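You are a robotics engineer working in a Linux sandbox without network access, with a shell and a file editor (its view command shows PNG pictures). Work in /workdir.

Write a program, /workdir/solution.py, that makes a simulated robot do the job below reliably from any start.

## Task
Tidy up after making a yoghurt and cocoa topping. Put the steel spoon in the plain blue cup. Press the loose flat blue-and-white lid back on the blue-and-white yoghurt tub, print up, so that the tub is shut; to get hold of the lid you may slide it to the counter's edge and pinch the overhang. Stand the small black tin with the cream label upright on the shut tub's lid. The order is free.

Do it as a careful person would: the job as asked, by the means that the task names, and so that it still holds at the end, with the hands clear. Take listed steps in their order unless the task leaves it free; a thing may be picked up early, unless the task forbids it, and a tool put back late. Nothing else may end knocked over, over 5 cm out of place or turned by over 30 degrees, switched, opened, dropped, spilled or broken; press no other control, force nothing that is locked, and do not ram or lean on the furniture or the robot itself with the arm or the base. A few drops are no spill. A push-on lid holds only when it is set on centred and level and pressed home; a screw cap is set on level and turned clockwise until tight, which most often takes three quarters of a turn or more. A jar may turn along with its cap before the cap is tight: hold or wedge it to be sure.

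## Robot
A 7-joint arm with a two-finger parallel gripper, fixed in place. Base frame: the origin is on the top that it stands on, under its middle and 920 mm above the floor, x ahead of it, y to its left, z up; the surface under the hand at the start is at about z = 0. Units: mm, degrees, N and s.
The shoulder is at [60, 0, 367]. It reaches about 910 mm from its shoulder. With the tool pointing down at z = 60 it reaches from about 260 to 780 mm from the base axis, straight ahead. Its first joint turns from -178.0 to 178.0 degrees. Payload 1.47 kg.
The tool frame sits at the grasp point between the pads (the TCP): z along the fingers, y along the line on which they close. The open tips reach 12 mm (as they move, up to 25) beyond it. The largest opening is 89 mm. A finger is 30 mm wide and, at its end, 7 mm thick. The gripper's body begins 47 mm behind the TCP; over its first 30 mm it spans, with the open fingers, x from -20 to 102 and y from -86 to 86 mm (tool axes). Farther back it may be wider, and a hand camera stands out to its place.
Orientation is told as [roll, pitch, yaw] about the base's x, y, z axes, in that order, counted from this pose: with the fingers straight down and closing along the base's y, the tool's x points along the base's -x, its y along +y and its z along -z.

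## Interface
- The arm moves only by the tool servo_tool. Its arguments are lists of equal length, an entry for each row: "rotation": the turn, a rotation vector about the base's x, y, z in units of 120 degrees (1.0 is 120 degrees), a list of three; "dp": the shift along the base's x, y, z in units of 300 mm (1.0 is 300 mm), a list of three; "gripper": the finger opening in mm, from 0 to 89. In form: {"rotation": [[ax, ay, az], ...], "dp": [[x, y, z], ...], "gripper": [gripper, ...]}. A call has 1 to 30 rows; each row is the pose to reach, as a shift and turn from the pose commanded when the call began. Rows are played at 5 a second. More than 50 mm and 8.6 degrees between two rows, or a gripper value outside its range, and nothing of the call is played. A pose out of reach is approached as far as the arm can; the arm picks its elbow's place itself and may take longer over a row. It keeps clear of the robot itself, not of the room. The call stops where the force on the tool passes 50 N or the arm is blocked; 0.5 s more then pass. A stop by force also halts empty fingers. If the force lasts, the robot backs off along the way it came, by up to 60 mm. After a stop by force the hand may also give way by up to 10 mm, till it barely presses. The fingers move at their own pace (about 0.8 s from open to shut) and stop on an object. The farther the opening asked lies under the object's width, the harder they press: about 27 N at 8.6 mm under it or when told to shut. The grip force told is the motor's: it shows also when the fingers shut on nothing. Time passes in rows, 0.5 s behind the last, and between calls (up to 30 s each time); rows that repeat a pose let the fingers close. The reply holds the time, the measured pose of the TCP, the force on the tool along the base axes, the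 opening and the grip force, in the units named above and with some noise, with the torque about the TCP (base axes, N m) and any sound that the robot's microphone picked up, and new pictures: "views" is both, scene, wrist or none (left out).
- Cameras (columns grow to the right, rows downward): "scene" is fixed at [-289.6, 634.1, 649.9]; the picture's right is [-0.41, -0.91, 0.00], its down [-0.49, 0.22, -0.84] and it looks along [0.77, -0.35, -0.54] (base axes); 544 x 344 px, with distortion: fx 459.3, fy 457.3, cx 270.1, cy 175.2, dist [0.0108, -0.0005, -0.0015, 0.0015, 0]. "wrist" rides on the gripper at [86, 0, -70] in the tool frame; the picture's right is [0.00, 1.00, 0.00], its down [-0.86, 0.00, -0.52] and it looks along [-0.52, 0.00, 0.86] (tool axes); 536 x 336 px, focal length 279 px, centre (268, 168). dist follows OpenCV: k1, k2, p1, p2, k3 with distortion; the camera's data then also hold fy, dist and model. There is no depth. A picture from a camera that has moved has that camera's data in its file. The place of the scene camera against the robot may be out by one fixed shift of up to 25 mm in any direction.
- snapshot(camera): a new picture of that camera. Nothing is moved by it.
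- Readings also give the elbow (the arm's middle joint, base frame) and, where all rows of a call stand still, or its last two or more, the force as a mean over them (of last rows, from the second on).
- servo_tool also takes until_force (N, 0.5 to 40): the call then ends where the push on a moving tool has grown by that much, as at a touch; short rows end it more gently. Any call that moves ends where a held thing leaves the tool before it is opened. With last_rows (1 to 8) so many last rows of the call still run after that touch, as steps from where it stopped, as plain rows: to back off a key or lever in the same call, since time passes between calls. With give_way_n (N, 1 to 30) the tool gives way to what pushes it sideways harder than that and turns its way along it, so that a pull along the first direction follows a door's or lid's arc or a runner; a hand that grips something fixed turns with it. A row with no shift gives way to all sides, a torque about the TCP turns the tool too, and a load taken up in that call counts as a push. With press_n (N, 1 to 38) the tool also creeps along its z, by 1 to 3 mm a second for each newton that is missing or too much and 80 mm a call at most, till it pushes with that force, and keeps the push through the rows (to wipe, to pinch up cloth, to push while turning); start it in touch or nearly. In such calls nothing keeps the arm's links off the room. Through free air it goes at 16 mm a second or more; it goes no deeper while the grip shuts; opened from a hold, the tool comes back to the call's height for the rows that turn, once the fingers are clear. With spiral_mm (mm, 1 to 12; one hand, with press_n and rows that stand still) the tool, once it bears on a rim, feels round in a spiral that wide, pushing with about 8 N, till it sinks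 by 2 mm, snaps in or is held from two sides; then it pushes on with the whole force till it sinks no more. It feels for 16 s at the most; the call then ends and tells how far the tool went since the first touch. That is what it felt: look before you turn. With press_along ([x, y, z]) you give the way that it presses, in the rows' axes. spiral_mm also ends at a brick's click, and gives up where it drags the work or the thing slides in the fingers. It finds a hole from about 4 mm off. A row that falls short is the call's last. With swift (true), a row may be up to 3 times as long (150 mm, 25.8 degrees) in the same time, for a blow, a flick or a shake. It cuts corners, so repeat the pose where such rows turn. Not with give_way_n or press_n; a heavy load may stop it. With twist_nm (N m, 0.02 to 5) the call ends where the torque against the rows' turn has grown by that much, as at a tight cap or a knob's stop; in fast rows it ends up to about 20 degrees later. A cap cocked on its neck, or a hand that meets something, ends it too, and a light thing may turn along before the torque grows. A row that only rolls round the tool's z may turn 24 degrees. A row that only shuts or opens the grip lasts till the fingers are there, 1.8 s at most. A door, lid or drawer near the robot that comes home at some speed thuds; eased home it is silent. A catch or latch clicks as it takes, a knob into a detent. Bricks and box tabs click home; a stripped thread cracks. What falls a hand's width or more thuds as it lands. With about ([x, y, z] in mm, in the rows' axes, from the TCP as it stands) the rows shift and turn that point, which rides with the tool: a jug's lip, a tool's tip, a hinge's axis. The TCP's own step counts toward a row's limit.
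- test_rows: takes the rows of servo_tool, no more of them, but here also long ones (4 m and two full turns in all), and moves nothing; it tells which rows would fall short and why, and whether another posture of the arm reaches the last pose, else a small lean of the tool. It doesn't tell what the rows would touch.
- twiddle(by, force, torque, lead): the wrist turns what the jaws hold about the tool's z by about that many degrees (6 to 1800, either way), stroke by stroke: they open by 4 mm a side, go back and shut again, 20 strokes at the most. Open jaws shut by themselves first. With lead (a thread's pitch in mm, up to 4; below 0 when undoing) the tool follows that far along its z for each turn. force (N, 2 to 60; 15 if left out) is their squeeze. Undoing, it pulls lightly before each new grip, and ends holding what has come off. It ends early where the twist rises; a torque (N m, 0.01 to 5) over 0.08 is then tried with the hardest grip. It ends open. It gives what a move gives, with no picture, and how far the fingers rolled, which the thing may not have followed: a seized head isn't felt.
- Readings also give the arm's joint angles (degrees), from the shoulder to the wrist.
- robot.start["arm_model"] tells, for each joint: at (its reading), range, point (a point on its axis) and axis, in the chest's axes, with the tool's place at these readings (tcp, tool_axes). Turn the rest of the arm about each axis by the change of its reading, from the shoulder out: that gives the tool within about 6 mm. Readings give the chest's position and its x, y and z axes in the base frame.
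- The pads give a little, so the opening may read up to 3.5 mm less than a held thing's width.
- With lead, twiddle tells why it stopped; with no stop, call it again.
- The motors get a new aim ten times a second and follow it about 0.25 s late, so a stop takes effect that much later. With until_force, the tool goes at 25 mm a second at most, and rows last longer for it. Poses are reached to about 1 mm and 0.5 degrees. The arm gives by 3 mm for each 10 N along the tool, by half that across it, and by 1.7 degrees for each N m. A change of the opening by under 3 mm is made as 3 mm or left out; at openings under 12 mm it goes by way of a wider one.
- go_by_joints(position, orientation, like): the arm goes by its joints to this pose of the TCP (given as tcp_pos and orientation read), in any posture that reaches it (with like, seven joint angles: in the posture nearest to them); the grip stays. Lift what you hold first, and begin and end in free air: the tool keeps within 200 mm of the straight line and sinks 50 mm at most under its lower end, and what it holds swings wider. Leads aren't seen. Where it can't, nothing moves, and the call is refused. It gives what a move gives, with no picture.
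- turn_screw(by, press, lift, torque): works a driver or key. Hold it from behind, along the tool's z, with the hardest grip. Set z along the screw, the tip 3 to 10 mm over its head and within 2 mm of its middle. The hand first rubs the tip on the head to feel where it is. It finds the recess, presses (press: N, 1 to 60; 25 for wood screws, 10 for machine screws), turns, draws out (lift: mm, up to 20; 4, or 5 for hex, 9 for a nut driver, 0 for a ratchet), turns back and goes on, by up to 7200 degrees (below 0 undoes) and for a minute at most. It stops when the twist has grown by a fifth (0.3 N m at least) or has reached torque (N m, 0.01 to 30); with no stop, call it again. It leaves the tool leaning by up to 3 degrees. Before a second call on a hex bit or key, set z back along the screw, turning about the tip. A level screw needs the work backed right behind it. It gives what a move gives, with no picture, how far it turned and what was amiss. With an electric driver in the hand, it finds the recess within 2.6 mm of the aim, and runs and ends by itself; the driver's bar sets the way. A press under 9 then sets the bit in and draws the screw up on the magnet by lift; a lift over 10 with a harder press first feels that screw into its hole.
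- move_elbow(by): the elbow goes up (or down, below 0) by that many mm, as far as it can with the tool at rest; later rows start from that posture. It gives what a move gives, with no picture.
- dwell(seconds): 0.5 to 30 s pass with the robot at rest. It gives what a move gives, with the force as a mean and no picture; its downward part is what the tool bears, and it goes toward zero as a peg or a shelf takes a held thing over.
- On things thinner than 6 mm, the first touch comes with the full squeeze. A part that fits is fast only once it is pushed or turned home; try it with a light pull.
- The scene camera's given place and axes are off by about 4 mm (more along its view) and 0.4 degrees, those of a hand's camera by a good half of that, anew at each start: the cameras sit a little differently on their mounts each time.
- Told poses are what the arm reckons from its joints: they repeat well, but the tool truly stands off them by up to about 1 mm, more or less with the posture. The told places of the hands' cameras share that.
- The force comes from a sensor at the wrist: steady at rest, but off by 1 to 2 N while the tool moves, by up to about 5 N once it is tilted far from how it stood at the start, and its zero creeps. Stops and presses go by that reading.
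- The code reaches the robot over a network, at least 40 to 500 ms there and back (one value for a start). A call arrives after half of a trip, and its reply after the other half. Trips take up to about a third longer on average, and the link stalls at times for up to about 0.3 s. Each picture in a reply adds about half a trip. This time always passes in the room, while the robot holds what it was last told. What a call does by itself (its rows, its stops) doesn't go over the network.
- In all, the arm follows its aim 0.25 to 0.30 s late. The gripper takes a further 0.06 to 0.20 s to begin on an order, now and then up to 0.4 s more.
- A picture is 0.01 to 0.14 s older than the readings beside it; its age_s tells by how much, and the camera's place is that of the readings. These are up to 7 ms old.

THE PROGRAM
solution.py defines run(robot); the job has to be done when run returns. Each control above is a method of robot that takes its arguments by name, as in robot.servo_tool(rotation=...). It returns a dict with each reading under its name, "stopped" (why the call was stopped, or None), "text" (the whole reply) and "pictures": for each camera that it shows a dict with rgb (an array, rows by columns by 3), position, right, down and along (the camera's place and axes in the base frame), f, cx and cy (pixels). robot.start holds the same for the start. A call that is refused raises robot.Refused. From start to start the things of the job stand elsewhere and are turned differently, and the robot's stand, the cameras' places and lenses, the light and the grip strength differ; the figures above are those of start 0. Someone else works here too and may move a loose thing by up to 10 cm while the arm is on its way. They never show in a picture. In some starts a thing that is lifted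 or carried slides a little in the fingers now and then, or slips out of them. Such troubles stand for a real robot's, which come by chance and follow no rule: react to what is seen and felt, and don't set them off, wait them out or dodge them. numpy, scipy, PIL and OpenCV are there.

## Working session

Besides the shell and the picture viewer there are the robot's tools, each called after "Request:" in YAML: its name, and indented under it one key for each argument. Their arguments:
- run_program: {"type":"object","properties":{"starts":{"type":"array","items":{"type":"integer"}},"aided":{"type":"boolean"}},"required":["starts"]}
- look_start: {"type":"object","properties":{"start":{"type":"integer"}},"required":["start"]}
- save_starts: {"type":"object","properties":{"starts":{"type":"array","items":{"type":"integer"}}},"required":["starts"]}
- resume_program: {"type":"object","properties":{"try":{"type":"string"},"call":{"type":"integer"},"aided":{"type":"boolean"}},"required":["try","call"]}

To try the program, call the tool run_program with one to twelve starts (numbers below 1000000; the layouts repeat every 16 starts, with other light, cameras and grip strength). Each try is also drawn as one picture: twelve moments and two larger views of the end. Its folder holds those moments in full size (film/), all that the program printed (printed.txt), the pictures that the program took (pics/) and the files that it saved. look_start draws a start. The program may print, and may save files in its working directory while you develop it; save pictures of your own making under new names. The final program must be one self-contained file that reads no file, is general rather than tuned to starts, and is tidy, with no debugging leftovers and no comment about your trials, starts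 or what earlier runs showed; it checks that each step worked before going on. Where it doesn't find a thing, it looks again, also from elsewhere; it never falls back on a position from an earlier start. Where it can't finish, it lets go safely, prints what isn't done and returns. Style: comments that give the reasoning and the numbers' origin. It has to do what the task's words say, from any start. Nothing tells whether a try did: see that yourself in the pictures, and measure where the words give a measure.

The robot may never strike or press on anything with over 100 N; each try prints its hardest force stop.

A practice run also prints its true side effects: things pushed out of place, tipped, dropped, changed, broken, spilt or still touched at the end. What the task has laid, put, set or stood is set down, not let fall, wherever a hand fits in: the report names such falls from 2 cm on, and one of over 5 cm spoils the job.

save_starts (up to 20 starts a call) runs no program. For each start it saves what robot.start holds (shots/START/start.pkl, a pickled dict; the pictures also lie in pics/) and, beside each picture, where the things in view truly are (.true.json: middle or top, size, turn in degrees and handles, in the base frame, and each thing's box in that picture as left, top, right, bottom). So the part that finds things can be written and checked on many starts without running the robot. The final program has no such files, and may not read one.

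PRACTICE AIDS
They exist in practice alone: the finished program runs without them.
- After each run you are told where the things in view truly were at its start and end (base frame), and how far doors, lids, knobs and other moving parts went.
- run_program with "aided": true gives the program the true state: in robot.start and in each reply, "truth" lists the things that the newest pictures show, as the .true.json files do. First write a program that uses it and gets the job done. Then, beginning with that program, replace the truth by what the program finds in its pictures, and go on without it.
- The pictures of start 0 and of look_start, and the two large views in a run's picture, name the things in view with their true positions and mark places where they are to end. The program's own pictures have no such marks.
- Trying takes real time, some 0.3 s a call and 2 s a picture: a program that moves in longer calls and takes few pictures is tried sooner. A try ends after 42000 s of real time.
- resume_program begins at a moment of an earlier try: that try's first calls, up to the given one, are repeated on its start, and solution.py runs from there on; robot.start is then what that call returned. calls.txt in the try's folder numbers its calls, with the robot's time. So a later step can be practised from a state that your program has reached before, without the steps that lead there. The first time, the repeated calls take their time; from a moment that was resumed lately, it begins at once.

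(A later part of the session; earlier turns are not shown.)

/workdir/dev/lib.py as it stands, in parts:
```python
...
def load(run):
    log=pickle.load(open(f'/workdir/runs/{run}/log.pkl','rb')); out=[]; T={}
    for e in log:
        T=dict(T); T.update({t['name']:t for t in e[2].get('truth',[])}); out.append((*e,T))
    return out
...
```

Request:
run_program:
  starts: [1000,2001,3002,4003,5004,6005,7006,8007]

```text
start 1000: the program ran to its end; ended at 324 s after 166 calls; force stops 0; side effects: none; picture: runs/074_start1000/film.png
truly, at the start (base frame, mm): cupping spoon middle [518.0, 91.0, 7.0], turned 92.0 degrees; bean cup middle [709.0, 38.0, 43.0], turned 33.0 degrees; dairy tub middle [812.0, 307.0, 55.0], turned 68.0 degrees; cocoa tin middle [919.0, -11.0, 43.0], turned 106.0 degrees; lid middle [680.0, 214.0, 5.0], turned -135.0 degrees; kettle lid middle [574.0, -297.0, 215.0], turned to -0.0 degrees (shut 0.0, open 82.0); kettle middle [562.0, -322.0, 114.0], turned -115.0 degrees; kettle switch middle [464.0, -303.0, 38.0], turned to -0.0 degrees (shut 0.0, open 14.0); kettle base middle [575.0, -293.0, 12.0], turned -115.0 degrees; coffee box middle [815.0, -246.0, 85.0], turned -143.0 degrees
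truly, at the end (base frame, mm): cupping spoon middle [725.0, 10.0, 74.0], turned 119.0 degrees; bean cup middle [709.0, 38.0, 43.0], turned 33.0 degrees; dairy tub middle [812.0, 307.0, 55.0], turned 68.0 degrees; cocoa tin middle [814.0, 307.0, 155.0], turned 122.0 degrees; lid middle [812.0, 307.0, 108.0], turned -118.0 degrees; cocoa tin lid middle [814.0, 307.0, 213.0], turned 122.0 degrees
truly, parts that move: kettle lid turns from 0 (shut) to 82 (open) degrees: -0 at the start, -0 to -0 on the way, -0 at the end; kettle switch turns from 0 (shut) to 14 (open) degrees: -0 at the start, -0 to -0 on the way, -0 at the end; bottle fridge door turns from 0 (shut) to 100 (open) degrees: 0 at the start, 0 to 0 on the way, 0 at the end
All is done.

start 2001: the program ran to its end; ended at 323 s after 167 calls; force stops 0; side effects: none; picture: runs/074_start2001/film.png
truly, at the start (base frame, mm): cupping spoon middle [422.0, 371.0, 7.0], turned 27.0 degrees; bean cup middle [612.0, 502.0, 43.0], turned 25.0 degrees; dairy tub middle [470.0, 505.0, 55.0], turned 0.0 degrees; cocoa tin middle [750.0, 419.0, 43.0], turned 58.0 degrees; lid middle [330.0, 533.0, 5.0], turned -90.0 degrees
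truly, at the end (base frame, mm): cupping spoon middle [616.0, 533.0, 73.0], turned -98.0 degrees; bean cup middle [612.0, 502.0, 43.0], turned 25.0 degrees; cocoa tin middle [470.0, 504.0, 155.0], turned 48.0 degrees; lid middle [470.0, 505.0, 108.0], turned -94.0 degrees; cocoa tin lid middle [470.0, 504.0, 213.0], turned 48.0 degrees; kettle lid middle [616.0, 97.0, 215.0], turned to -0.0 degrees (shut 0.0, open 82.0)
truly, parts that move: kettle lid turns from 0 (shut) to 82 (open) degrees: -0 at the start, -0 to -0 on the way, -0 at the end; kettle switch turns from 0 (shut) to 14 (open) degrees: -0 at the start, -0 to -0 on the way, -0 at the end; bottle fridge door turns from 0 (shut) to 100 (open) degrees: 0 at the start, 0 to 0 on the way, 0 at the end
All is done.

start 3002: the program ran to its end; ended at 350 s after 165 calls; force stops 0; side effects: none; picture: runs/074_start3002/film.png
truly, at the start (base frame, mm): cupping spoon middle [561.0, 21.0, 7.0], turned 79.0 degrees; bean cup middle [710.0, -52.0, 43.0], turned -24.0 degrees; dairy tub middle [825.0, 117.0, 55.0], turned -174.0 degrees; cocoa tin middle [903.0, -39.0, 43.0], turned -64.0 degrees; lid middle [687.0, 161.0, 5.0], turned -135.0 degrees
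truly, at the end (base frame, mm): cupping spoon middle [714.0, -85.0, 74.0], turned 95.0 degrees; bean cup middle [710.0, -52.0, 43.0], turned -24.0 degrees; cocoa tin lid middle [826.0, 117.0, 213.0], turned -49.0 degrees; recipe block middle [1047.0, -14.0, 95.0], turned -135.0 degrees
truly, parts that move: kettle lid turns from 0 (shut) to 82 (open) degrees: -0 at the start, -0 to -0 on the way, -0 at the end; kettle switch turns from 0 (shut) to 14 (open) degrees: -0 at the start, -0 to -0 on the way, -0 at the end; bottle fridge door turns from 0 (shut) to 100 (open) degrees: 0 at the start, 0 to 0 on the way, 0 at the end
All is done.

start 4003: the program ran to its end; ended at 384 s after 168 calls; force stops 0; side effects: none; picture: runs/074_start4003/film.png
truly, at the start (base frame, mm): cupping spoon middle [511.0, 55.0, 7.0], turned -117.0 degrees; bean cup middle [595.0, -63.0, 43.0], turned -137.0 degrees; dairy tub middle [820.0, 217.0, 55.0], turned 178.0 degrees; cocoa tin middle [890.0, -137.0, 43.0], turned -85.0 degrees; lid middle [629.0, 162.0, 5.0], turned -135.0 degrees; kettle lid middle [522.0, -349.0, 215.0], turned to -0.0 degrees (shut 0.0, open 82.0); kettle middle [509.0, -374.0, 114.0], turned -115.0 degrees; kettle switch middle [412.0, -355.0, 38.0], turned to -0.0 degrees (shut 0.0, open 14.0)
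truly, at the end (base frame, mm): cupping spoon middle [586.0, -94.0, 73.0], turned 74.0 degrees; bean cup middle [595.0, -63.0, 43.0], turned -137.0 degrees; cocoa tin middle [822.0, 216.0, 155.0], turned -83.0 degrees; lid middle [820.0, 217.0, 108.0], turned -115.0 degrees; cocoa tin lid middle [822.0, 216.0, 213.0], turned -83.0 degrees; recipe block middle [1047.0, -14.0, 95.0], turned -135.0 degrees
truly, parts that move: kettle lid turns from 0 (shut) to 82 (open) degrees: -0 at the start, -0 to -0 on the way, -0 at the end; kettle switch turns from 0 (shut) to 14 (open) degrees: -0 at the start, -0 to -0 on the way, -0 at the end; shop grinder run switch turns from 8 (shut) to -8 (open) degrees: 8 at the start, 8 to 8 on the way, 8 at the end; bottle fridge door turns from 0 (shut) to 100 (open) degrees: 0 at the start, 0 to 0 on the way, 0 at the end
All is done.

start 5004: the program ran to its end; ended at 334 s after 168 calls; force stops 0; side effects: none; picture: runs/074_start5004/film.png
truly, at the start (base frame, mm): cupping spoon middle [351.0, -428.0, 7.0], turned 90.0 degrees; bean cup middle [499.0, -252.0, 43.0], turned -80.0 degrees; dairy tub middle [190.0, -195.0, 55.0], turned 121.0 degrees; cocoa tin middle [480.0, -2.0, 43.0], turned 103.0 degrees; lid middle [236.0, -334.0, 5.0], turned -45.0 degrees; cocoa tin lid middle [480.0, -2.0, 100.0], turned 103.0 degrees; recipe block middle [368.0, 127.0, 95.0], turned -45.0 degrees
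truly, at the end (base frame, mm): cupping spoon middle [530.0, -237.0, 73.0], turned -152.0 degrees; bean cup middle [499.0, -252.0, 43.0], turned -80.0 degrees; cocoa tin middle [191.0, -195.0, 155.0], turned 68.0 degrees; lid middle [190.0, -195.0, 108.0], turned -50.0 degrees; cocoa tin lid middle [191.0, -195.0, 213.0], turned 68.0 degrees
truly, parts that move: kettle switch turns from 0 (shut) to 14 (open) degrees: -0 at the start, -0 to -0 on the way, -0 at the end; kettle lid turns from 0 (shut) to 82 (open) degrees: -0 at the start, -0 to -0 on the way, -0 at the end; bottle fridge door turns from 0 (shut) to 100 (open) degrees: 0 at the start, 0 to 0 on the way, 0 at the end
All is done.

start 6005: the program ran to its end; ended at 329 s after 174 calls; force stops 0; side effects: none; picture: runs/074_start6005/film.png
truly, at the start (base frame, mm): cupping spoon middle [548.0, 468.0, 7.0], turned 175.0 degrees; bean cup middle [403.0, 343.0, 43.0], turned 121.0 degrees; dairy tub middle [438.0, 698.0, 55.0], turned 127.0 degrees; cocoa tin middle [722.0, 450.0, 43.0], turned -55.0 degrees; lid middle [330.0, 541.0, 5.0], turned -90.0 degrees
truly, at the end (base frame, mm): lid middle [438.0, 698.0, 108.0], turned -75.0 degrees; cocoa tin lid middle [441.0, 700.0, 213.0], turned -3.0 degrees; recipe block middle [750.0, 730.0, 95.0], turned -90.0 degrees
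truly, parts that move: kettle lid turns from 0 (shut) to 82 (open) degrees: -0 at the start, -0 to -0 on the way, -0 at the end; kettle switch turns from 0 (shut) to 14 (open) degrees: -0 at the start, -0 to -0 on the way, -0 at the end; bottle fridge door turns from 0 (shut) to 100 (open) degrees: 0 at the start, 0 to 0 on the way, 0 at the end
All is done.

start 7006: the program ran to its end; ended at 352 s after 182 calls; force stops 0; side effects: none; picture: runs/074_start7006/film.png
truly, at the start (base frame, mm): cupping spoon middle [611.0, 34.0, 7.0], turned 55.0 degrees; bean cup middle [776.0, 46.0, 43.0], turned 51.0 degrees; dairy tub middle [837.0, 262.0, 55.0], turned 136.0 degrees; cocoa tin middle [728.0, -163.0, 43.0], turned -25.0 degrees; lid middle [696.0, 229.0, 5.0], turned -135.0 degrees; kettle lid middle [590.0, -281.0, 215.0], turned to -0.0 degrees (shut 0.0, open 82.0); cocoa tin lid middle [728.0, -163.0, 100.0], turned -25.0 degrees; kettle switch middle [480.0, -287.0, 38.0], turned to -0.0 degrees (shut 0.0, open 14.0); kettle middle [577.0, -306.0, 114.0], turned -115.0 degrees; kettle base middle [590.0, -278.0, 12.0], turned -115.0 degrees
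truly, at the end (base frame, mm): cupping spoon middle [792.0, 17.0, 74.0], turned 119.0 degrees; bean cup middle [776.0, 46.0, 43.0], turned 51.0 degrees; cocoa tin middle [839.0, 261.0, 155.0], turned 12.0 degrees; lid middle [837.0, 262.0, 108.0], turned -129.0 degrees; cocoa tin lid middle [839.0, 261.0, 213.0], turned 12.0 degrees
truly, parts that move: kettle lid turns from 0 (shut) to 82 (open) degrees: -0 at the start, -0 to -0 on the way, -0 at the end; kettle switch turns from 0 (shut) to 14 (open) degrees: -0 at the start, -0 to -0 on the way, -0 at the end
stow_spoon: the spoon has been moved
All is done.

start 8007: the program ran to its end; ended at 323 s after 167 calls; force stops 0; side effects: none; picture: runs/074_start8007/film.png
truly, at the start (base frame, mm): cupping spoon middle [370.0, 331.0, 7.0], turned -90.0 degrees; bean cup middle [538.0, 403.0, 43.0], turned 143.0 degrees; dairy tub middle [421.0, 656.0, 55.0], turned -129.0 degrees; cocoa tin middle [786.0, 419.0, 43.0], turned -160.0 degrees; lid middle [330.0, 471.0, 5.0], turned -90.0 degrees
truly, at the end (base frame, mm): cupping spoon middle [545.0, 435.0, 74.0], turned -100.0 degrees; bean cup middle [538.0, 403.0, 43.0], turned 143.0 degrees; lid middle [421.0, 656.0, 108.0], turned -67.0 degrees; cocoa tin lid middle [422.0, 655.0, 213.0], turned -104.0 degrees
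truly, parts that move: kettle lid turns from 0 (shut) to 82 (open) degrees: -0 at the start, -0 to -0 on the way, -0 at the end; kettle switch turns from 0 (shut) to 14 (open) degrees: -0 at the start, -0 to -0 on the way, -0 at the end; shop grinder run switch turns from 8 (shut) to -8 (open) degrees: 8 at the start, 8 to 8 on the way, 8 at the end; bottle fridge door turns from 0 (shut) to 100 (open) degrees: 0 at the start, 0 to 0 on the way, 0 at the end
All is done.
```

```bash
cd /workdir; md5sum solution.py; ls runs | tail -12
```

```text
a1cbd483199040c6bcd4a6fc00da514c  solution.py
073_start96
073_start97
073_start98
073_start99
074_start1000
074_start2001
074_start3002
074_start4003
074_start5004
074_start6005
074_start7006
074_start8007
```

View /workdir/runs/074_start6005/film.png

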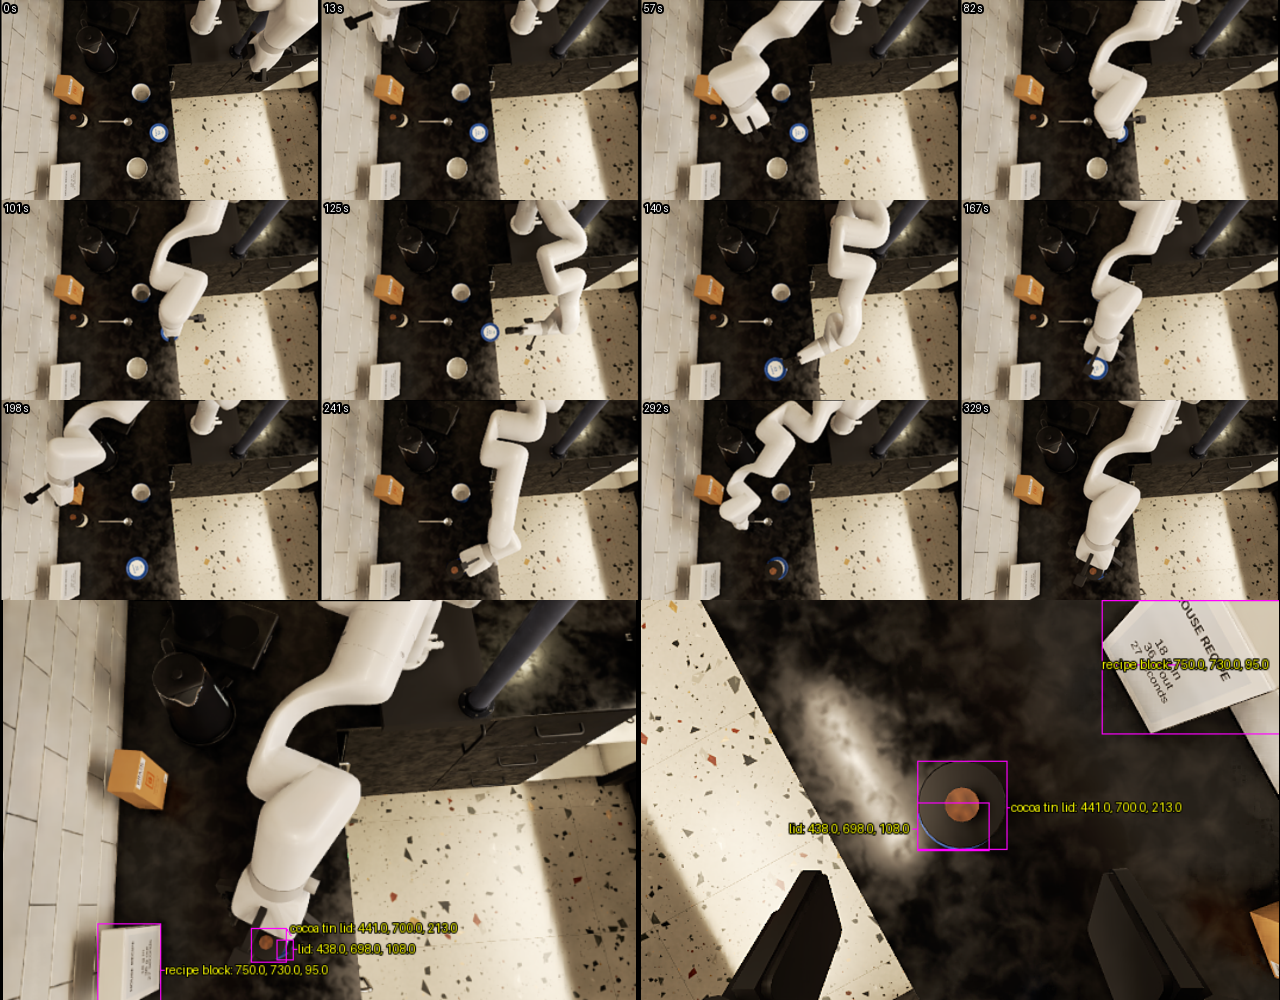

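```bash
cd /workdir; ls runs/074_start6005/pics | tail -12; cat runs/074_start6005/printed.txt | tail; ls runs/074_start6005/film
```

```text
178_wrist.json
178_wrist.png
180_wrist.json
180_wrist.png
189_wrist.json
189_wrist.png
199_wrist.json
199_wrist.png
201_wrist.json
201_wrist.png
204_wrist.json
204_wrist.png
All is done.
00_0s.png
01_13s.png
02_57s.png
03_82s.png
04_101s.png
05_125s.png
06_140s.png
07_167s.png
08_198s.png
09_241s.png
10_292s.png
11_329s.png
```

Request:
run_program:
  starts: [9008,10002,11012,12006,13001,14011,15005,16015]

```text
start 9008: the program ran to its end; ended at 420 s after 184 calls; force stops 0; side effects: none; picture: runs/075_start9008/film.png
truly, at the start (base frame, mm): cupping spoon middle [341.0, 403.0, 7.0], turned 175.0 degrees; bean cup middle [405.0, 171.0, 43.0], turned 25.0 degrees; dairy tub middle [487.0, 679.0, 55.0], turned -76.0 degrees; cocoa tin middle [606.0, 583.0, 43.0], turned 169.0 degrees; lid middle [330.0, 532.0, 5.0], turned -90.0 degrees
truly, at the end (base frame, mm): cupping spoon middle [420.0, 136.0, 79.0], turned 113.0 degrees; bean cup middle [405.0, 171.0, 43.0], turned 25.0 degrees; dairy tub middle [487.0, 679.0, 55.0], turned -76.0 degrees; cocoa tin middle [488.0, 678.0, 155.0], turned -155.0 degrees; lid middle [487.0, 679.0, 108.0], turned -64.0 degrees; cocoa tin lid middle [488.0, 678.0, 213.0], turned -155.0 degrees; recipe block middle [750.0, 730.0, 95.0], turned -90.0 degrees
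truly, parts that move: kettle lid turns from 0 (shut) to 82 (open) degrees: -0 at the start, -0 to -0 on the way, -0 at the end; kettle switch turns from 0 (shut) to 14 (open) degrees: -0 at the start, -0 to -0 on the way, -0 at the end; shop grinder run switch turns from 8 (shut) to -8 (open) degrees: 8 at the start, 8 to 8 on the way, 8 at the end; bottle fridge door turns from 0 (shut) to 100 (open) degrees: 0 at the start, 0 to 0 on the way, 0 at the end
stow_spoon: the spoon is not where it was
All is done.

start 10002: the program ran to its end; ended at 394 s after 201 calls; force stops 0; side effects: none; picture: runs/075_start10002/film.png
truly, at the start (base frame, mm): cupping spoon middle [446.0, -320.0, 7.0], turned -39.0 degrees; bean cup middle [468.0, -614.0, 43.0], turned -89.0 degrees; dairy tub middle [731.0, -475.0, 55.0], turned -176.0 degrees; cocoa tin middle [617.0, -615.0, 43.0], turned 76.0 degrees; lid middle [637.0, -330.0, 5.0], turned -180.0 degrees; kettle lid middle [201.0, -616.0, 215.0], turned to -0.0 degrees (shut 0.0, open 82.0); kettle switch middle [119.0, -542.0, 38.0], turned to -0.0 degrees (shut 0.0, open 14.0); kettle middle [174.0, -625.0, 114.0], turned -160.0 degrees; shop grinder run switch middle [-250.0, -506.0, 155.0], turned to 8.0 degrees (shut 8.0, open -8.0); kettle base middle [204.0, -614.0, 12.0], turned -160.0 degrees
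truly, at the end (base frame, mm): cupping spoon middle [454.0, -645.0, 75.0], turned 66.0 degrees; bean cup middle [468.0, -614.0, 43.0], turned -89.0 degrees; dairy tub middle [731.0, -475.0, 55.0], turned -176.0 degrees; cocoa tin middle [731.0, -477.0, 155.0], turned 89.0 degrees; lid middle [731.0, -475.0, 108.0], turned -158.0 degrees; cocoa tin lid middle [731.0, -477.0, 213.0], turned 89.0 degrees; recipe block middle [730.0, -750.0, 95.0], turned -180.0 degrees
truly, parts that move: kettle lid turns from 0 (shut) to 82 (open) degrees: -0 at the start, -0 to -0 on the way, -0 at the end; kettle switch turns from 0 (shut) to 14 (open) degrees: -0 at the start, -0 to -0 on the way, -0 at the end; shop grinder run switch turns from 8 (shut) to -8 (open) degrees: 8 at the start, 8 to 8 on the way, 8 at the end
stow_spoon: stopped in row 14: the held thing left the tool; the commanded pose is now the measured one
All is done.

start 11012: the program ran to its end; ended at 363 s after 168 calls; force stops 0; side effects: none; picture: runs/075_start11012/film.png
truly, at the start (base frame, mm): cupping spoon middle [329.0, 372.0, 7.0], turned -141.0 degrees; bean cup middle [596.0, 342.0, 43.0], turned -89.0 degrees; dairy tub middle [479.0, 636.0, 55.0], turned -52.0 degrees; cocoa tin middle [518.0, 468.0, 43.0], turned 2.0 degrees; lid middle [330.0, 538.0, 5.0], turned -90.0 degrees
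truly, at the end (base frame, mm): cupping spoon middle [618.0, 319.0, 73.0], turned 135.0 degrees; bean cup middle [596.0, 342.0, 43.0], turned -89.0 degrees; dairy tub middle [479.0, 636.0, 55.0], turned -52.0 degrees; cocoa tin middle [479.0, 637.0, 155.0], turned 49.0 degrees; lid middle [479.0, 636.0, 108.0], turned -81.0 degrees; cocoa tin lid middle [479.0, 637.0, 213.0], turned 49.0 degrees; recipe block middle [750.0, 730.0, 95.0], turned -90.0 degrees
truly, parts that move: kettle lid turns from 0 (shut) to 82 (open) degrees: -0 at the start, -0 to -0 on the way, -0 at the end; kettle switch turns from 0 (shut) to 14 (open) degrees: -0 at the start, -0 to -0 on the way, -0 at the end; bottle fridge door turns from 0 (shut) to 100 (open) degrees: 0 at the start, 0 to 0 on the way, 0 at the end
All is done.

start 12006: the program ran to its end; ended at 532 s after 243 calls; force stops 0; side effects: none; picture: runs/075_start12006/film.png
truly, at the start (base frame, mm): cupping spoon middle [318.0, 356.0, 7.0], turned 86.0 degrees; bean cup middle [455.0, 466.0, 43.0], turned -175.0 degrees; dairy tub middle [430.0, 741.0, 55.0], turned 41.0 degrees; cocoa tin middle [580.0, 424.0, 43.0], turned 10.0 degrees; lid middle [330.0, 533.0, 5.0], turned -90.0 degrees
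truly, at the end (base frame, mm): cupping spoon middle [488.0, 459.0, 75.0], turned 165.0 degrees; bean cup middle [455.0, 466.0, 43.0], turned -175.0 degrees; dairy tub middle [430.0, 741.0, 55.0], turned 41.0 degrees; cocoa tin middle [433.0, 741.0, 155.0], turned 37.0 degrees; lid middle [430.0, 741.0, 108.0], turned -72.0 degrees; cocoa tin lid middle [433.0, 741.0, 213.0], turned 37.0 degrees; recipe block middle [750.0, 780.0, 95.0], turned -90.0 degrees
truly, parts that move: kettle lid turns from 0 (shut) to 82 (open) degrees: -0 at the start, -0 to -0 on the way, -0 at the end; kettle switch turns from 0 (shut) to 14 (open) degrees: -0 at the start, -0 to -0 on the way, -0 at the end; bottle fridge door turns from 0 (shut) to 100 (open) degrees: 0 at the start, 0 to 0 on the way, 0 at the end
get_bearings: the sightings of the lid disagree
stow_spoon: stopped in row 6: the held thing left the tool; the commanded pose is now the measured one
All is done.

start 13001: the program ran to its end; ended at 398 s after 184 calls; force stops 0; side effects: none; picture: runs/075_start13001/film.png
truly, at the start (base frame, mm): cupping spoon middle [513.0, -1.0, 7.0], turned 3.0 degrees; bean cup middle [690.0, -188.0, 43.0], turned -3.0 degrees; dairy tub middle [738.0, 272.0, 55.0], turned 55.0 degrees; cocoa tin middle [890.0, -107.0, 43.0], turned -44.0 degrees; lid middle [635.0, 168.0, 5.0], turned -135.0 degrees; kettle lid middle [529.0, -342.0, 215.0], turned to -0.0 degrees (shut 0.0, open 82.0); kettle middle [516.0, -367.0, 114.0], turned -115.0 degrees; kettle switch middle [419.0, -348.0, 38.0], turned to -0.0 degrees (shut 0.0, open 14.0); kettle base middle [530.0, -339.0, 12.0], turned -115.0 degrees
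truly, at the end (base frame, mm): cupping spoon middle [690.0, -222.0, 75.0], turned 85.0 degrees; bean cup middle [690.0, -188.0, 43.0], turned -3.0 degrees; lid middle [738.0, 272.0, 108.0], turned -103.0 degrees; cocoa tin lid middle [740.0, 266.0, 213.0], turned -44.0 degrees
truly, parts that move: kettle lid turns from 0 (shut) to 82 (open) degrees: -0 at the start, -0 to -0 on the way, -0 at the end; kettle switch turns from 0 (shut) to 14 (open) degrees: -0 at the start, -0 to -0 on the way, -0 at the end; bottle fridge door turns from 0 (shut) to 100 (open) degrees: 0 at the start, 0 to 0 on the way, 0 at the end
stow_spoon: the spoon is not where it was
All is done.

start 14011: the program ran to its end; ended at 445 s after 183 calls; force stops 0; side effects: none; picture: runs/075_start14011/film.png
truly, at the start (base frame, mm): cupping spoon middle [567.0, -30.0, 7.0], turned 0.0 degrees; bean cup middle [814.0, 36.0, 43.0], turned -8.0 degrees; dairy tub middle [355.0, 74.0, 55.0], turned -173.0 degrees; cocoa tin middle [460.0, 217.0, 43.0], turned 22.0 degrees; lid middle [427.0, -70.0, 5.0], turned 0.0 degrees
truly, at the end (base frame, mm): cupping spoon middle [844.0, 53.0, 79.0], turned -156.0 degrees; bean cup middle [814.0, 36.0, 43.0], turned -8.0 degrees; dairy tub middle [355.0, 74.0, 55.0], turned -173.0 degrees; cocoa tin middle [356.0, 73.0, 155.0], turned 4.0 degrees; lid middle [355.0, 74.0, 108.0], turned 27.0 degrees; cocoa tin lid middle [356.0, 73.0, 213.0], turned 4.0 degrees
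truly, parts that move: kettle lid turns from 0 (shut) to 82 (open) degrees: -0 at the start, -0 to -0 on the way, -0 at the end; kettle switch turns from 0 (shut) to 14 (open) degrees: -0 at the start, -0 to -0 on the way, -0 at the end; bottle fridge door turns from 0 (shut) to 100 (open) degrees: 0 at the start, 0 to 0 on the way, 0 at the end
stow_spoon: stopped in row 13: the held thing left the tool; the commanded pose is now the measured one
All is done.

start 15005: the program ran to its end; ended at 333 s after 165 calls; force stops 0; side effects: none; picture: runs/075_start15005/film.png
truly, at the start (base frame, mm): cupping spoon middle [370.0, 329.0, 7.0], turned -90.0 degrees; bean cup middle [547.0, 359.0, 43.0], turned -133.0 degrees; dairy tub middle [448.0, 657.0, 55.0], turned 69.0 degrees; cocoa tin middle [747.0, 431.0, 43.0], turned 138.0 degrees; lid middle [330.0, 469.0, 5.0], turned -90.0 degrees; kettle lid middle [616.0, 33.0, 215.0], turned to -0.0 degrees (shut 0.0, open 82.0)
truly, at the end (base frame, mm): cupping spoon middle [530.0, 388.0, 73.0], turned -62.0 degrees; bean cup middle [547.0, 359.0, 43.0], turned -133.0 degrees; lid middle [448.0, 657.0, 108.0], turned -65.0 degrees; cocoa tin lid middle [448.0, 658.0, 213.0], turned 161.0 degrees; recipe block middle [750.0, 730.0, 95.0], turned -90.0 degrees
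truly, parts that move: kettle lid turns from 0 (shut) to 82 (open) degrees: -0 at the start, -0 to -0 on the way, -0 at the end; kettle switch turns from 0 (shut) to 14 (open) degrees: -0 at the start, -0 to -0 on the way, -0 at the end; shop grinder run switch turns from 8 (shut) to -8 (open) degrees: 8 at the start, 8 to 8 on the way, 8 at the end; bottle fridge door turns from 0 (shut) to 100 (open) degrees: 0 at the start, 0 to 0 on the way, 0 at the end
All is done.

start 16015: the program ran to its end; ended at 348 s after 167 calls; force stops 0; side effects: none; picture: runs/075_start16015/film.png
truly, at the start (base frame, mm): cupping spoon middle [536.0, 33.0, 7.0], turned 140.0 degrees; bean cup middle [678.0, -122.0, 43.0], turned 30.0 degrees; dairy tub middle [689.0, 77.0, 55.0], turned 145.0 degrees; cocoa tin middle [866.0, -172.0, 43.0], turned 124.0 degrees; lid middle [637.0, 212.0, 5.0], turned -135.0 degrees; kettle lid middle [530.0, -298.0, 215.0], turned to -0.0 degrees (shut 0.0, open 82.0); kettle middle [518.0, -323.0, 114.0], turned -115.0 degrees; kettle switch middle [420.0, -304.0, 38.0], turned to -0.0 degrees (shut 0.0, open 14.0); kettle base middle [531.0, -295.0, 12.0], turned -115.0 degrees; coffee box middle [772.0, -248.0, 85.0], turned -143.0 degrees
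truly, at the end (base frame, mm): cupping spoon middle [679.0, -160.0, 79.0], turned 92.0 degrees; bean cup middle [678.0, -122.0, 43.0], turned 30.0 degrees; cocoa tin lid middle [690.0, 77.0, 213.0], turned 147.0 degrees; kettle lid middle [530.0, -298.0, 215.0], turned to -0.0 degrees (shut 0.0, open 82.0)
truly, parts that move: kettle lid turns from 0 (shut) to 82 (open) degrees: -0 at the start, -0 to -0 on the way, -0 at the end; kettle switch turns from 0 (shut) to 14 (open) degrees: -0 at the start, -0 to -0 on the way, -0 at the end; bottle fridge door turns from 0 (shut) to 100 (open) degrees: 0 at the start, 0 to 0 on the way, 0 at the end
All is done.
```

```bash
cd /workdir; md5sum solution.py; for s in 10002 12006 14011; do echo == $s; cat runs/075_start$s/printed.txt; grep -n -i -B3 -A4 "left the tool" runs/075_start$s/calls.txt | cut -c1-260; done; head -5 runs/075_start10002/calls.txt | cut -c1-300
python - <<'E'
from PIL import Image
import glob
fs=sorted(glob.glob('runs/074_start6005/pics/*.png'))[-4:]
print(fs)
ims=[Image.open(f).convert('RGB') for f in fs]
W=max(i.width for i in ims);H=max(i.height for i in ims)
o=Image.new('RGB',(2*W,2*H))
for k,i in enumerate(ims):o.paste(i,((k%2)*W,(k//2)*H))
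o.save('/tmp/a.png')
E
```

```text
a1cbd483199040c6bcd4a6fc00da514c  solution.py
== 10002
stow_spoon: stopped in row 14: the held thing left the tool; the commanded pose is now the measured one
All is done.
== 12006
get_bearings: the sightings of the lid disagree
stow_spoon: stopped in row 6: the held thing left the tool; the commanded pose is now the measured one
All is done.
== 14011
stow_spoon: stopped in row 13: the held thing left the tool; the commanded pose is now the measured one
All is done.
1 0.1 s snapshot
2 0.2 s snapshot
3 4.2 s go_by_joints
4 4.3 s snapshot
5 8.7 s go_by_joints
['runs/074_start6005/pics/189_wrist.png', 'runs/074_start6005/pics/199_wrist.png', 'runs/074_start6005/pics/201_wrist.png', 'runs/074_start6005/pics/204_wrist.png']
```

View /tmp/a.png

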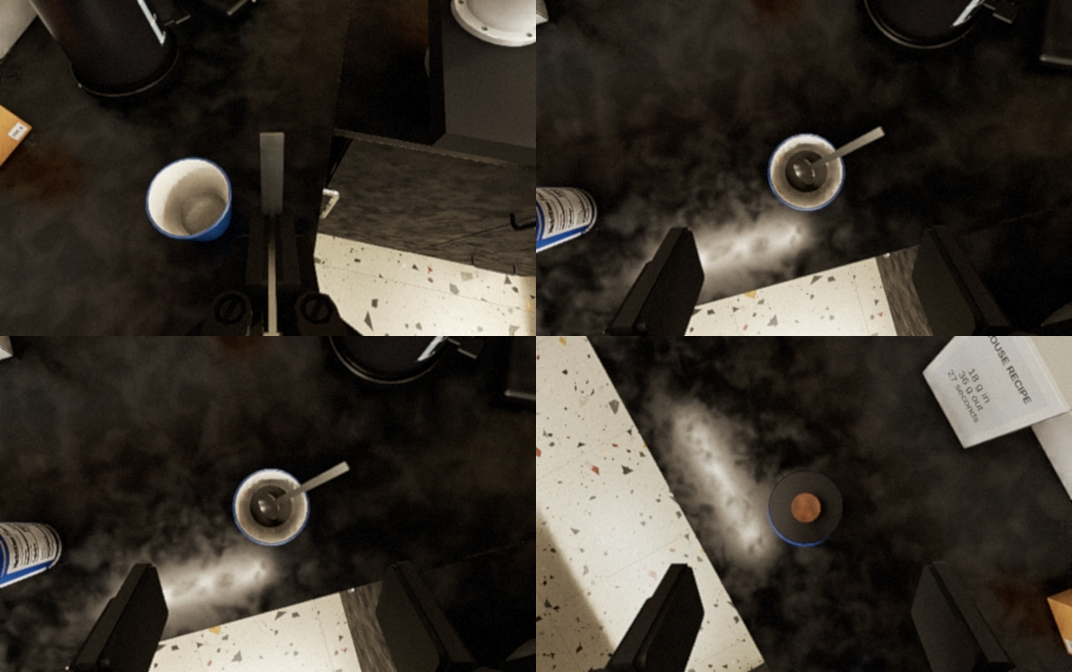

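View /workdir/runs/075_start16015/film.png

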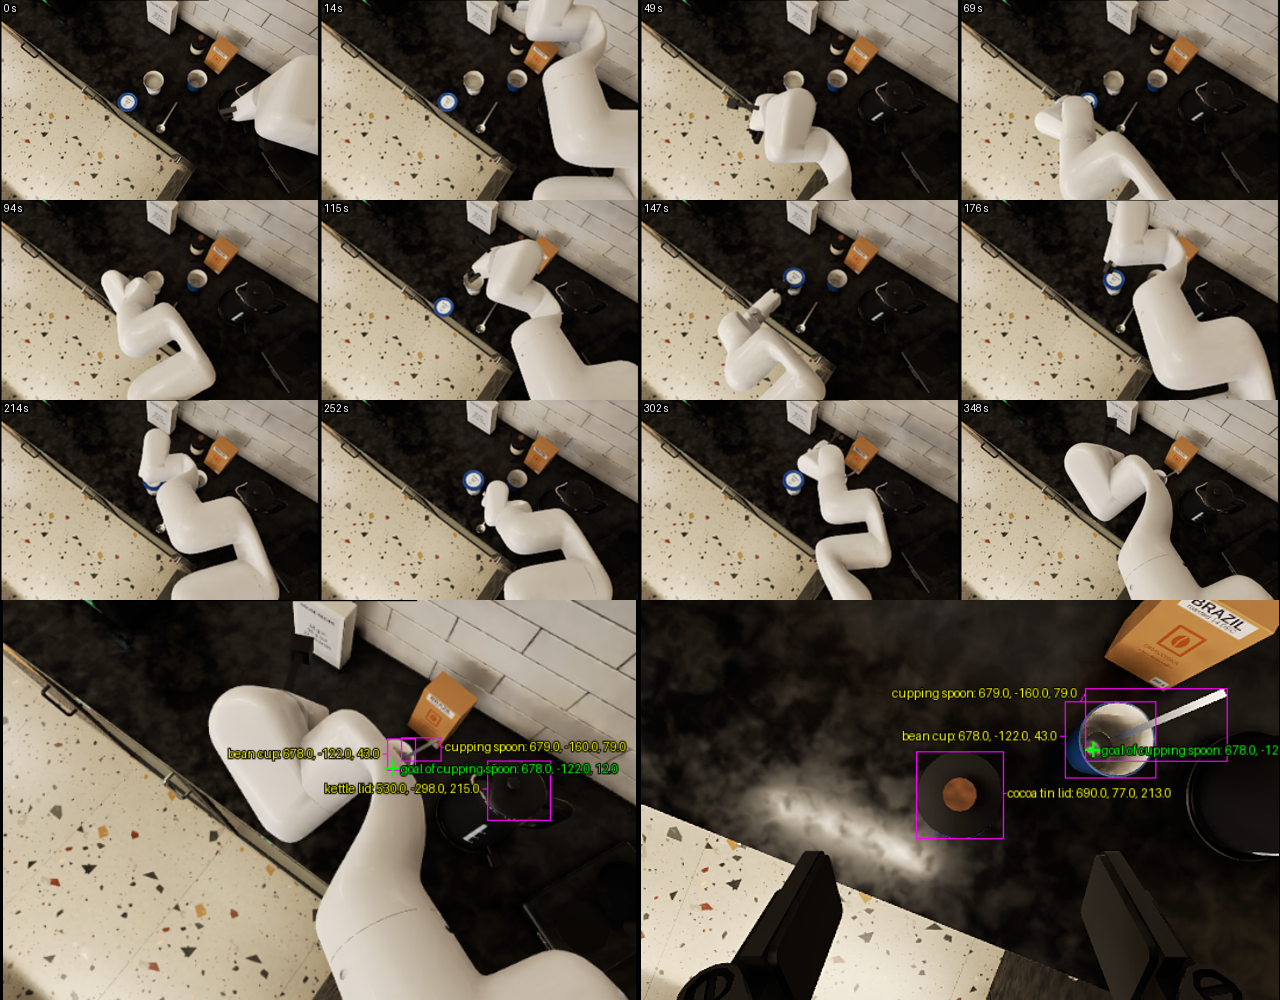

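```bash
cd /workdir; grep -n "def stow_spoon" -A150 solution.py | head -230; for s in 10002 12006 14011; do echo == $s; ls runs/075_start$s/pics | grep png | tail -22 | tr '\n' ' '; echo; done; tail -60 runs/075_start10002/calls.txt | tr '\n' ';'
```

```text
1587:    def stow_spoon(self):
1588-        if self.spoon_in_cup():
1589-            return
1590-        spoon = self.find("spoon")
1591-        if not self.plan(self.spoon_routes()[0]):
1592-            self.slide_spoon(spoon)
1593-            self.find("spoon")
1594-        picks, places = self.spoon_routes()
1595-        route = self.enter(self.plan_fetch(picks, places), "the spoon")
1596-        self.visit(route.stops[1])
1597-        over, grip, *lifted = spoon_stops(self.glance("spoon"), *route.choice)[2:]
1598-        self.visit(over)
1599-        self.glance("spoon")    # a check only: this view is too flat to aim by
1600-        # The handle is only 3 mm thick, so the tips first feel for the counter.
1601-        self.arm.feel(grip.p - 3 * UP, 2.5)
1602-        self.visit(grip._replace(p=self.arm.p + 1.2 * UP))
1603-        self.take("spoon", 2.0, 12.0)
1604-        self.visit(*lifted)
1605-        del self.room.things["spoon"]
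1606-        choice = self.carry(places(*route.choice), "the cup")
1607-        high, over, down, *way_out = dip_stops(self.glance("cup").p, *choice)[1:]
1608-        self.visit(high)
1609-        if self.arm.feel(over.p, 3.0, step=5.0):
1610-            raise Trouble("the spoon did not go into the cup")
1611-        self.arm.feel(down.p - 8 * UP, 1.5)
1612-        self.let_go(way_out)
1613-        if not self.spoon_in_cup():
1614-            raise Trouble("the spoon does not show in the cup")
1615-
1616-    # ---- the tin
1617-
1618-    def tin_on_tub(self):
1619-        """Its whole foot must be over the lid."""
1620-        tin, lid = self.find("tin").p, self.known["lid"].p
1621-        if tin[2] > SHUT_H + CAP_H and apart(tin, lid) < LID_R - TIN_R:
1622-            self.done.add("tin")
1623-            return True
1624-        return False
1625-
1626-    def tin_routes(self):
1627-        """The routes that take the tin, and a function that gives those that stand it on the lid."""
1628-        tin, lid = self.known["tin"].p, self.known["lid"].p
1629-
1630-        def places(az, grasp, carry_z):
1631-            # A tin that has pivoted wants an almost level hand. Failing that, it rights itself from a lean.
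1632-            tilts = {min(grasp.tilt, most) for most in (90, 80, 70)}
1633-            choices = product(self.azimuths(lid, 90), tilts, (1, -1), [carry_z], [grasp])
1634-            return routes_for(stack_stops, lid, choices, lambda way, final, *_: 2 * (grasp.tilt - final))
1635-
1636-        def price(az, grasp, carry_z):
1637-            return 3 * (grasp.ahead - 8) + abs(grasp.tilt - 54) / 6 + carry_z / 50
1638-
1639-        # The arm reaches farthest at a tilt of 54. If that is not enough, the tin is taken nearer the tips.
1640-        grasps = [Grasp(8, TIN_GRIP, tilt) for tilt in (36, 45, 54, 60, 66)]
1641-        grasps += [Grasp(ahead, TIN_GRIP, tilt) for ahead in (13, 18) for tilt in (48, 54)]
1642-        return routes_for(tin_stops, tin, product(self.azimuths(tin, 70), grasps, (245, 290)), price), places
1643-
1644-    def sight_grasp(self, last):
1645-        return see_held_tin(self.arm.picture(), self.arm.p, self.arm.R, last)
1646-
1647-    def stand_tin(self):
1648-        if "lid" not in self.done or self.tin_on_tub():
1649-            return
1650-        tin = self.known["tin"].p
1651-        if tin[2] < SHUT_H + CAP_H:     # else it stands on the lid, off the middle, and hides it
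1652-            self.find("lid")
1653-        picks, places = self.tin_routes()
1654-        route = self.enter(self.plan_fetch(picks, places), "the tin")
1655-        for stage in (1, 2):
1656-            self.visit(tin_stops(tin, *route.choice)[stage])
1657-            tin = self.glance("tin").p
1658-        grip, *lifted = tin_stops(tin, *route.choice)[3:]
1659-        self.creep(grip, step=5.0)
1660-        self.take("tin", 64.0, 72.5)
1661-        self.visit(*lifted)
1662-        del self.room.things["tin"]
1663-        self.set_tin_down(places, *route.choice)
1664-        if not self.tin_on_tub():
1665-            raise Trouble("the tin does not stand on the middle of the lid")
1666-
1667-    def set_tin_down(self, places, az, grasp, carry_z):
1668-        """The tin may slip at any time. If it has by the time it touches, it is lifted and aimed anew."""
1669-        lid, grasp = self.known["lid"].p, self.sight_grasp(grasp)
1670-        for _ in range(4):
1671-            choice = self.carry(places(az, grasp, carry_z), "the tub")
1672-            self.glance("lid")      # a check only: the look from above is the better one
1673-            over, down, free, *way_out = stack_stops(lid, *choice)[1:]
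1674-            self.visit(over)
1675-            touched = self.arm.feel(down.p - 8 * UP, 2.5)
1676-            meant, grasp = grasp, self.sight_grasp(grasp)
1677-            if grasp is meant:
1678-                break
1679-            self.visit(over._replace(p=over.p + 20 * UP))
1680-        if not touched or self.arm.p[2] > down.p[2] + 8:
1681-            raise Trouble("the tin did not come down on the lid")
1682-        self.remember("tin", Sighting(1.0, lid + KNOB_H * UP))
1683-        self.trail = way_out[::-1]
1684-        self.release(free)
1685-        self.leave()
1686-
1687-    # ---- the whole
1688-
1689-    def foresee(self, routes, **changes):
1690-        """The best plan for these routes if things had other shapes; one of endless cost if none."""
1691-        things = self.room.things
1692-        self.room.things = {name: parts for name, parts in {**things, **changes}.items() if parts}
1693-        plans = self.plan_fetch(*routes)
1694-        self.room.things = things
1695-        return plans[0] if plans else Plan(np.inf, None, None, None)
1696-
1697-    def tin_goes_first(self):
1698-        """The spoon's handle may bar the way to the tin, and the tall stack that to the spoon or cup."""
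1699-        if self.done != {"lid"} or len(self.known) < len(SEE):
1700-            return False
1701-        stacked = shapes("tin", Sighting(1.0, self.known["lid"].p + KNOB_H * UP))
1702-        spoon_now, spoon_later = self.foresee(self.spoon_routes()), self.foresee(self.spoon_routes(), tin=stacked)
1703-        if spoon_now.route is None:
1704-            return spoon_later.route is not None
1705-        filled = shapes("cup", self.known["cup"]._replace(way=heading(spoon_now.sequel.choice[0])))
1706-        tin_now, tin_later = self.foresee(self.tin_routes()), self.foresee(self.tin_routes(), cup=filled, spoon=[])
1707-        return tin_now.cost + spoon_later.cost + 5 < spoon_now.cost + tin_later.cost
1708-
1709-    def look_over(self):
1710-        """A last look at the spoon and the tin: the one may have been upset while the other was seen to."""
1711-        for name, in_place in (("spoon", self.spoon_in_cup), ("tin", self.tin_on_tub)):
1712-            if name in self.done and not in_place():
1713-                self.done.remove(name)
1714-
1715-    def attempt(self, step):
1716-        """Runs a step. Besides Trouble, a picture in which nothing can be fitted may end it."""
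1717-        try:
1718-            return step()
1719-        except (Trouble, self.robot.Refused, ValueError, LookupError, cv2.error) as trouble:
1720-            print(f"{step.__name__}: {trouble}")
1721-            self.recover()
1722-
1723-
1724-TASKS = {"lid": "the lid is not pressed on the tub",
1725-         "spoon": "the spoon is not in the cup",
1726-         "tin": "the tin is not on the tub"}
1727-
1728-
1729-def run(robot):
1730-    job = Job(robot)
1731-    for _ in range(6):
1732-        if job.room.clutter is None:
1733-            job.attempt(job.get_bearings)
1734-        if job.room.clutter is None:
1735-            continue
1736-        steps = [("spoon", job.stow_spoon), ("tin", job.stand_tin)]
1737-        if "lid" not in job.done:
== 10002
108_wrist.png 130_wrist.png 133_wrist.png 139_wrist.png 141_wrist.png 154_wrist.png 156_wrist.png 162_wrist.png 164_wrist.png 170_wrist.png 173_wrist.png 177_wrist.png 184_wrist.png 186_wrist.png 189_wrist.png 203_wrist.png 208_wrist.png 211_wrist.png 219_wrist.png 229_wrist.png 232_wrist.png 234_wrist.png 
== 12006
150_wrist.png 172_wrist.png 196_wrist.png 198_wrist.png 204_wrist.png 206_wrist.png 215_wrist.png 217_wrist.png 223_wrist.png 225_wrist.png 230_wrist.png 233_wrist.png 237_wrist.png 244_wrist.png 247_wrist.png 249_wrist.png 254_wrist.png 256_wrist.png 265_wrist.png 275_wrist.png 277_wrist.png 279_wrist.png 
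== 14011
103_wrist.png 113_wrist.png 135_wrist.png 137_wrist.png 143_wrist.png 145_wrist.png 154_wrist.png 157_wrist.png 163_wrist.png 165_wrist.png 170_wrist.png 174_wrist.png 177_wrist.png 185_wrist.png 187_wrist.png 189_wrist.png 195_wrist.png 197_wrist.png 206_wrist.png 216_wrist.png 218_wrist.png 220_wrist.png 
141 280.1 s servo_tool;142 280.1 s snapshot;143 281.4 s test_rows;144 285.8 s servo_tool;145 285.9 s snapshot;146 289.0 s servo_tool;147 295.0 s servo_tool;148 295.1 s snapshot;149 297.4 s servo_tool;150 298.2 s servo_tool;151 299.4 s servo_tool;152 301.1 s servo_tool;153 303.1 s servo_tool;154 304.5 s go_by_joints;155 304.6 s snapshot;156 308.4 s go_by_joints;157 308.5 s snapshot;158 312.0 s go_by_joints;159 312.1 s snapshot;160 316.7 s go_by_joints;161 318.8 s servo_tool;162 318.9 s test_rows;163 321.9 s servo_tool;164 323.3 s servo_tool;165 325.5 s servo_tool;166 332.1 s servo_tool;167 333.0 s servo_tool;168 334.4 s servo_tool;169 337.5 s servo_tool;170 338.7 s go_by_joints;171 340.7 s servo_tool;172 340.8 s snapshot;173 345.0 s go_by_joints;174 346.9 s servo_tool;175 346.9 s test_rows;176 349.2 s servo_tool;177 349.3 s snapshot;178 351.2 s servo_tool;179 351.3 s snapshot;180 356.9 s servo_tool;181 357.8 s servo_tool;182 359.4 s servo_tool;183 362.8 s servo_tool;184 363.6 s servo_tool;185 363.8 s test_rows;186 367.1 s servo_tool;187 367.1 s snapshot;188 370.0 s servo_tool;189 373.9 s servo_tool;190 378.1 s servo_tool;191 379.5 s servo_tool;192 381.0 s servo_tool;193 383.6 s servo_tool;194 385.7 s go_by_joints;195 387.3 s servo_tool;196 387.4 s snapshot;197 390.3 s go_by_joints;198 390.4 s snapshot;199 394.0 s go_by_joints;200 394.1 s snapshot;
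```

```bash
cd /workdir; python - <<'E'
from PIL import Image, ImageDraw
import glob, json, os
for s in (10002,12006,14011):
    fs=sorted(glob.glob(f'runs/075_start{s}/pics/*.png'))[-16:]
    W,H=402,252
    o=Image.new('RGB',(4*W,4*H))
    for k,f in enumerate(fs):
        i=Image.open(f).convert('RGB').resize((W,H))
        j=json.load(open(f[:-4]+'.json'))
        d=ImageDraw.Draw(i); d.text((3,3),os.path.basename(f)+' '+str([round(v) for v in j.get('position',[0,0,0])]),fill=(255,255,0))
        o.paste(i,((k%4)*W,(k//4)*H))
    o.save(f'/tmp/s{s}.png')
E
```

```text
(no output)
```

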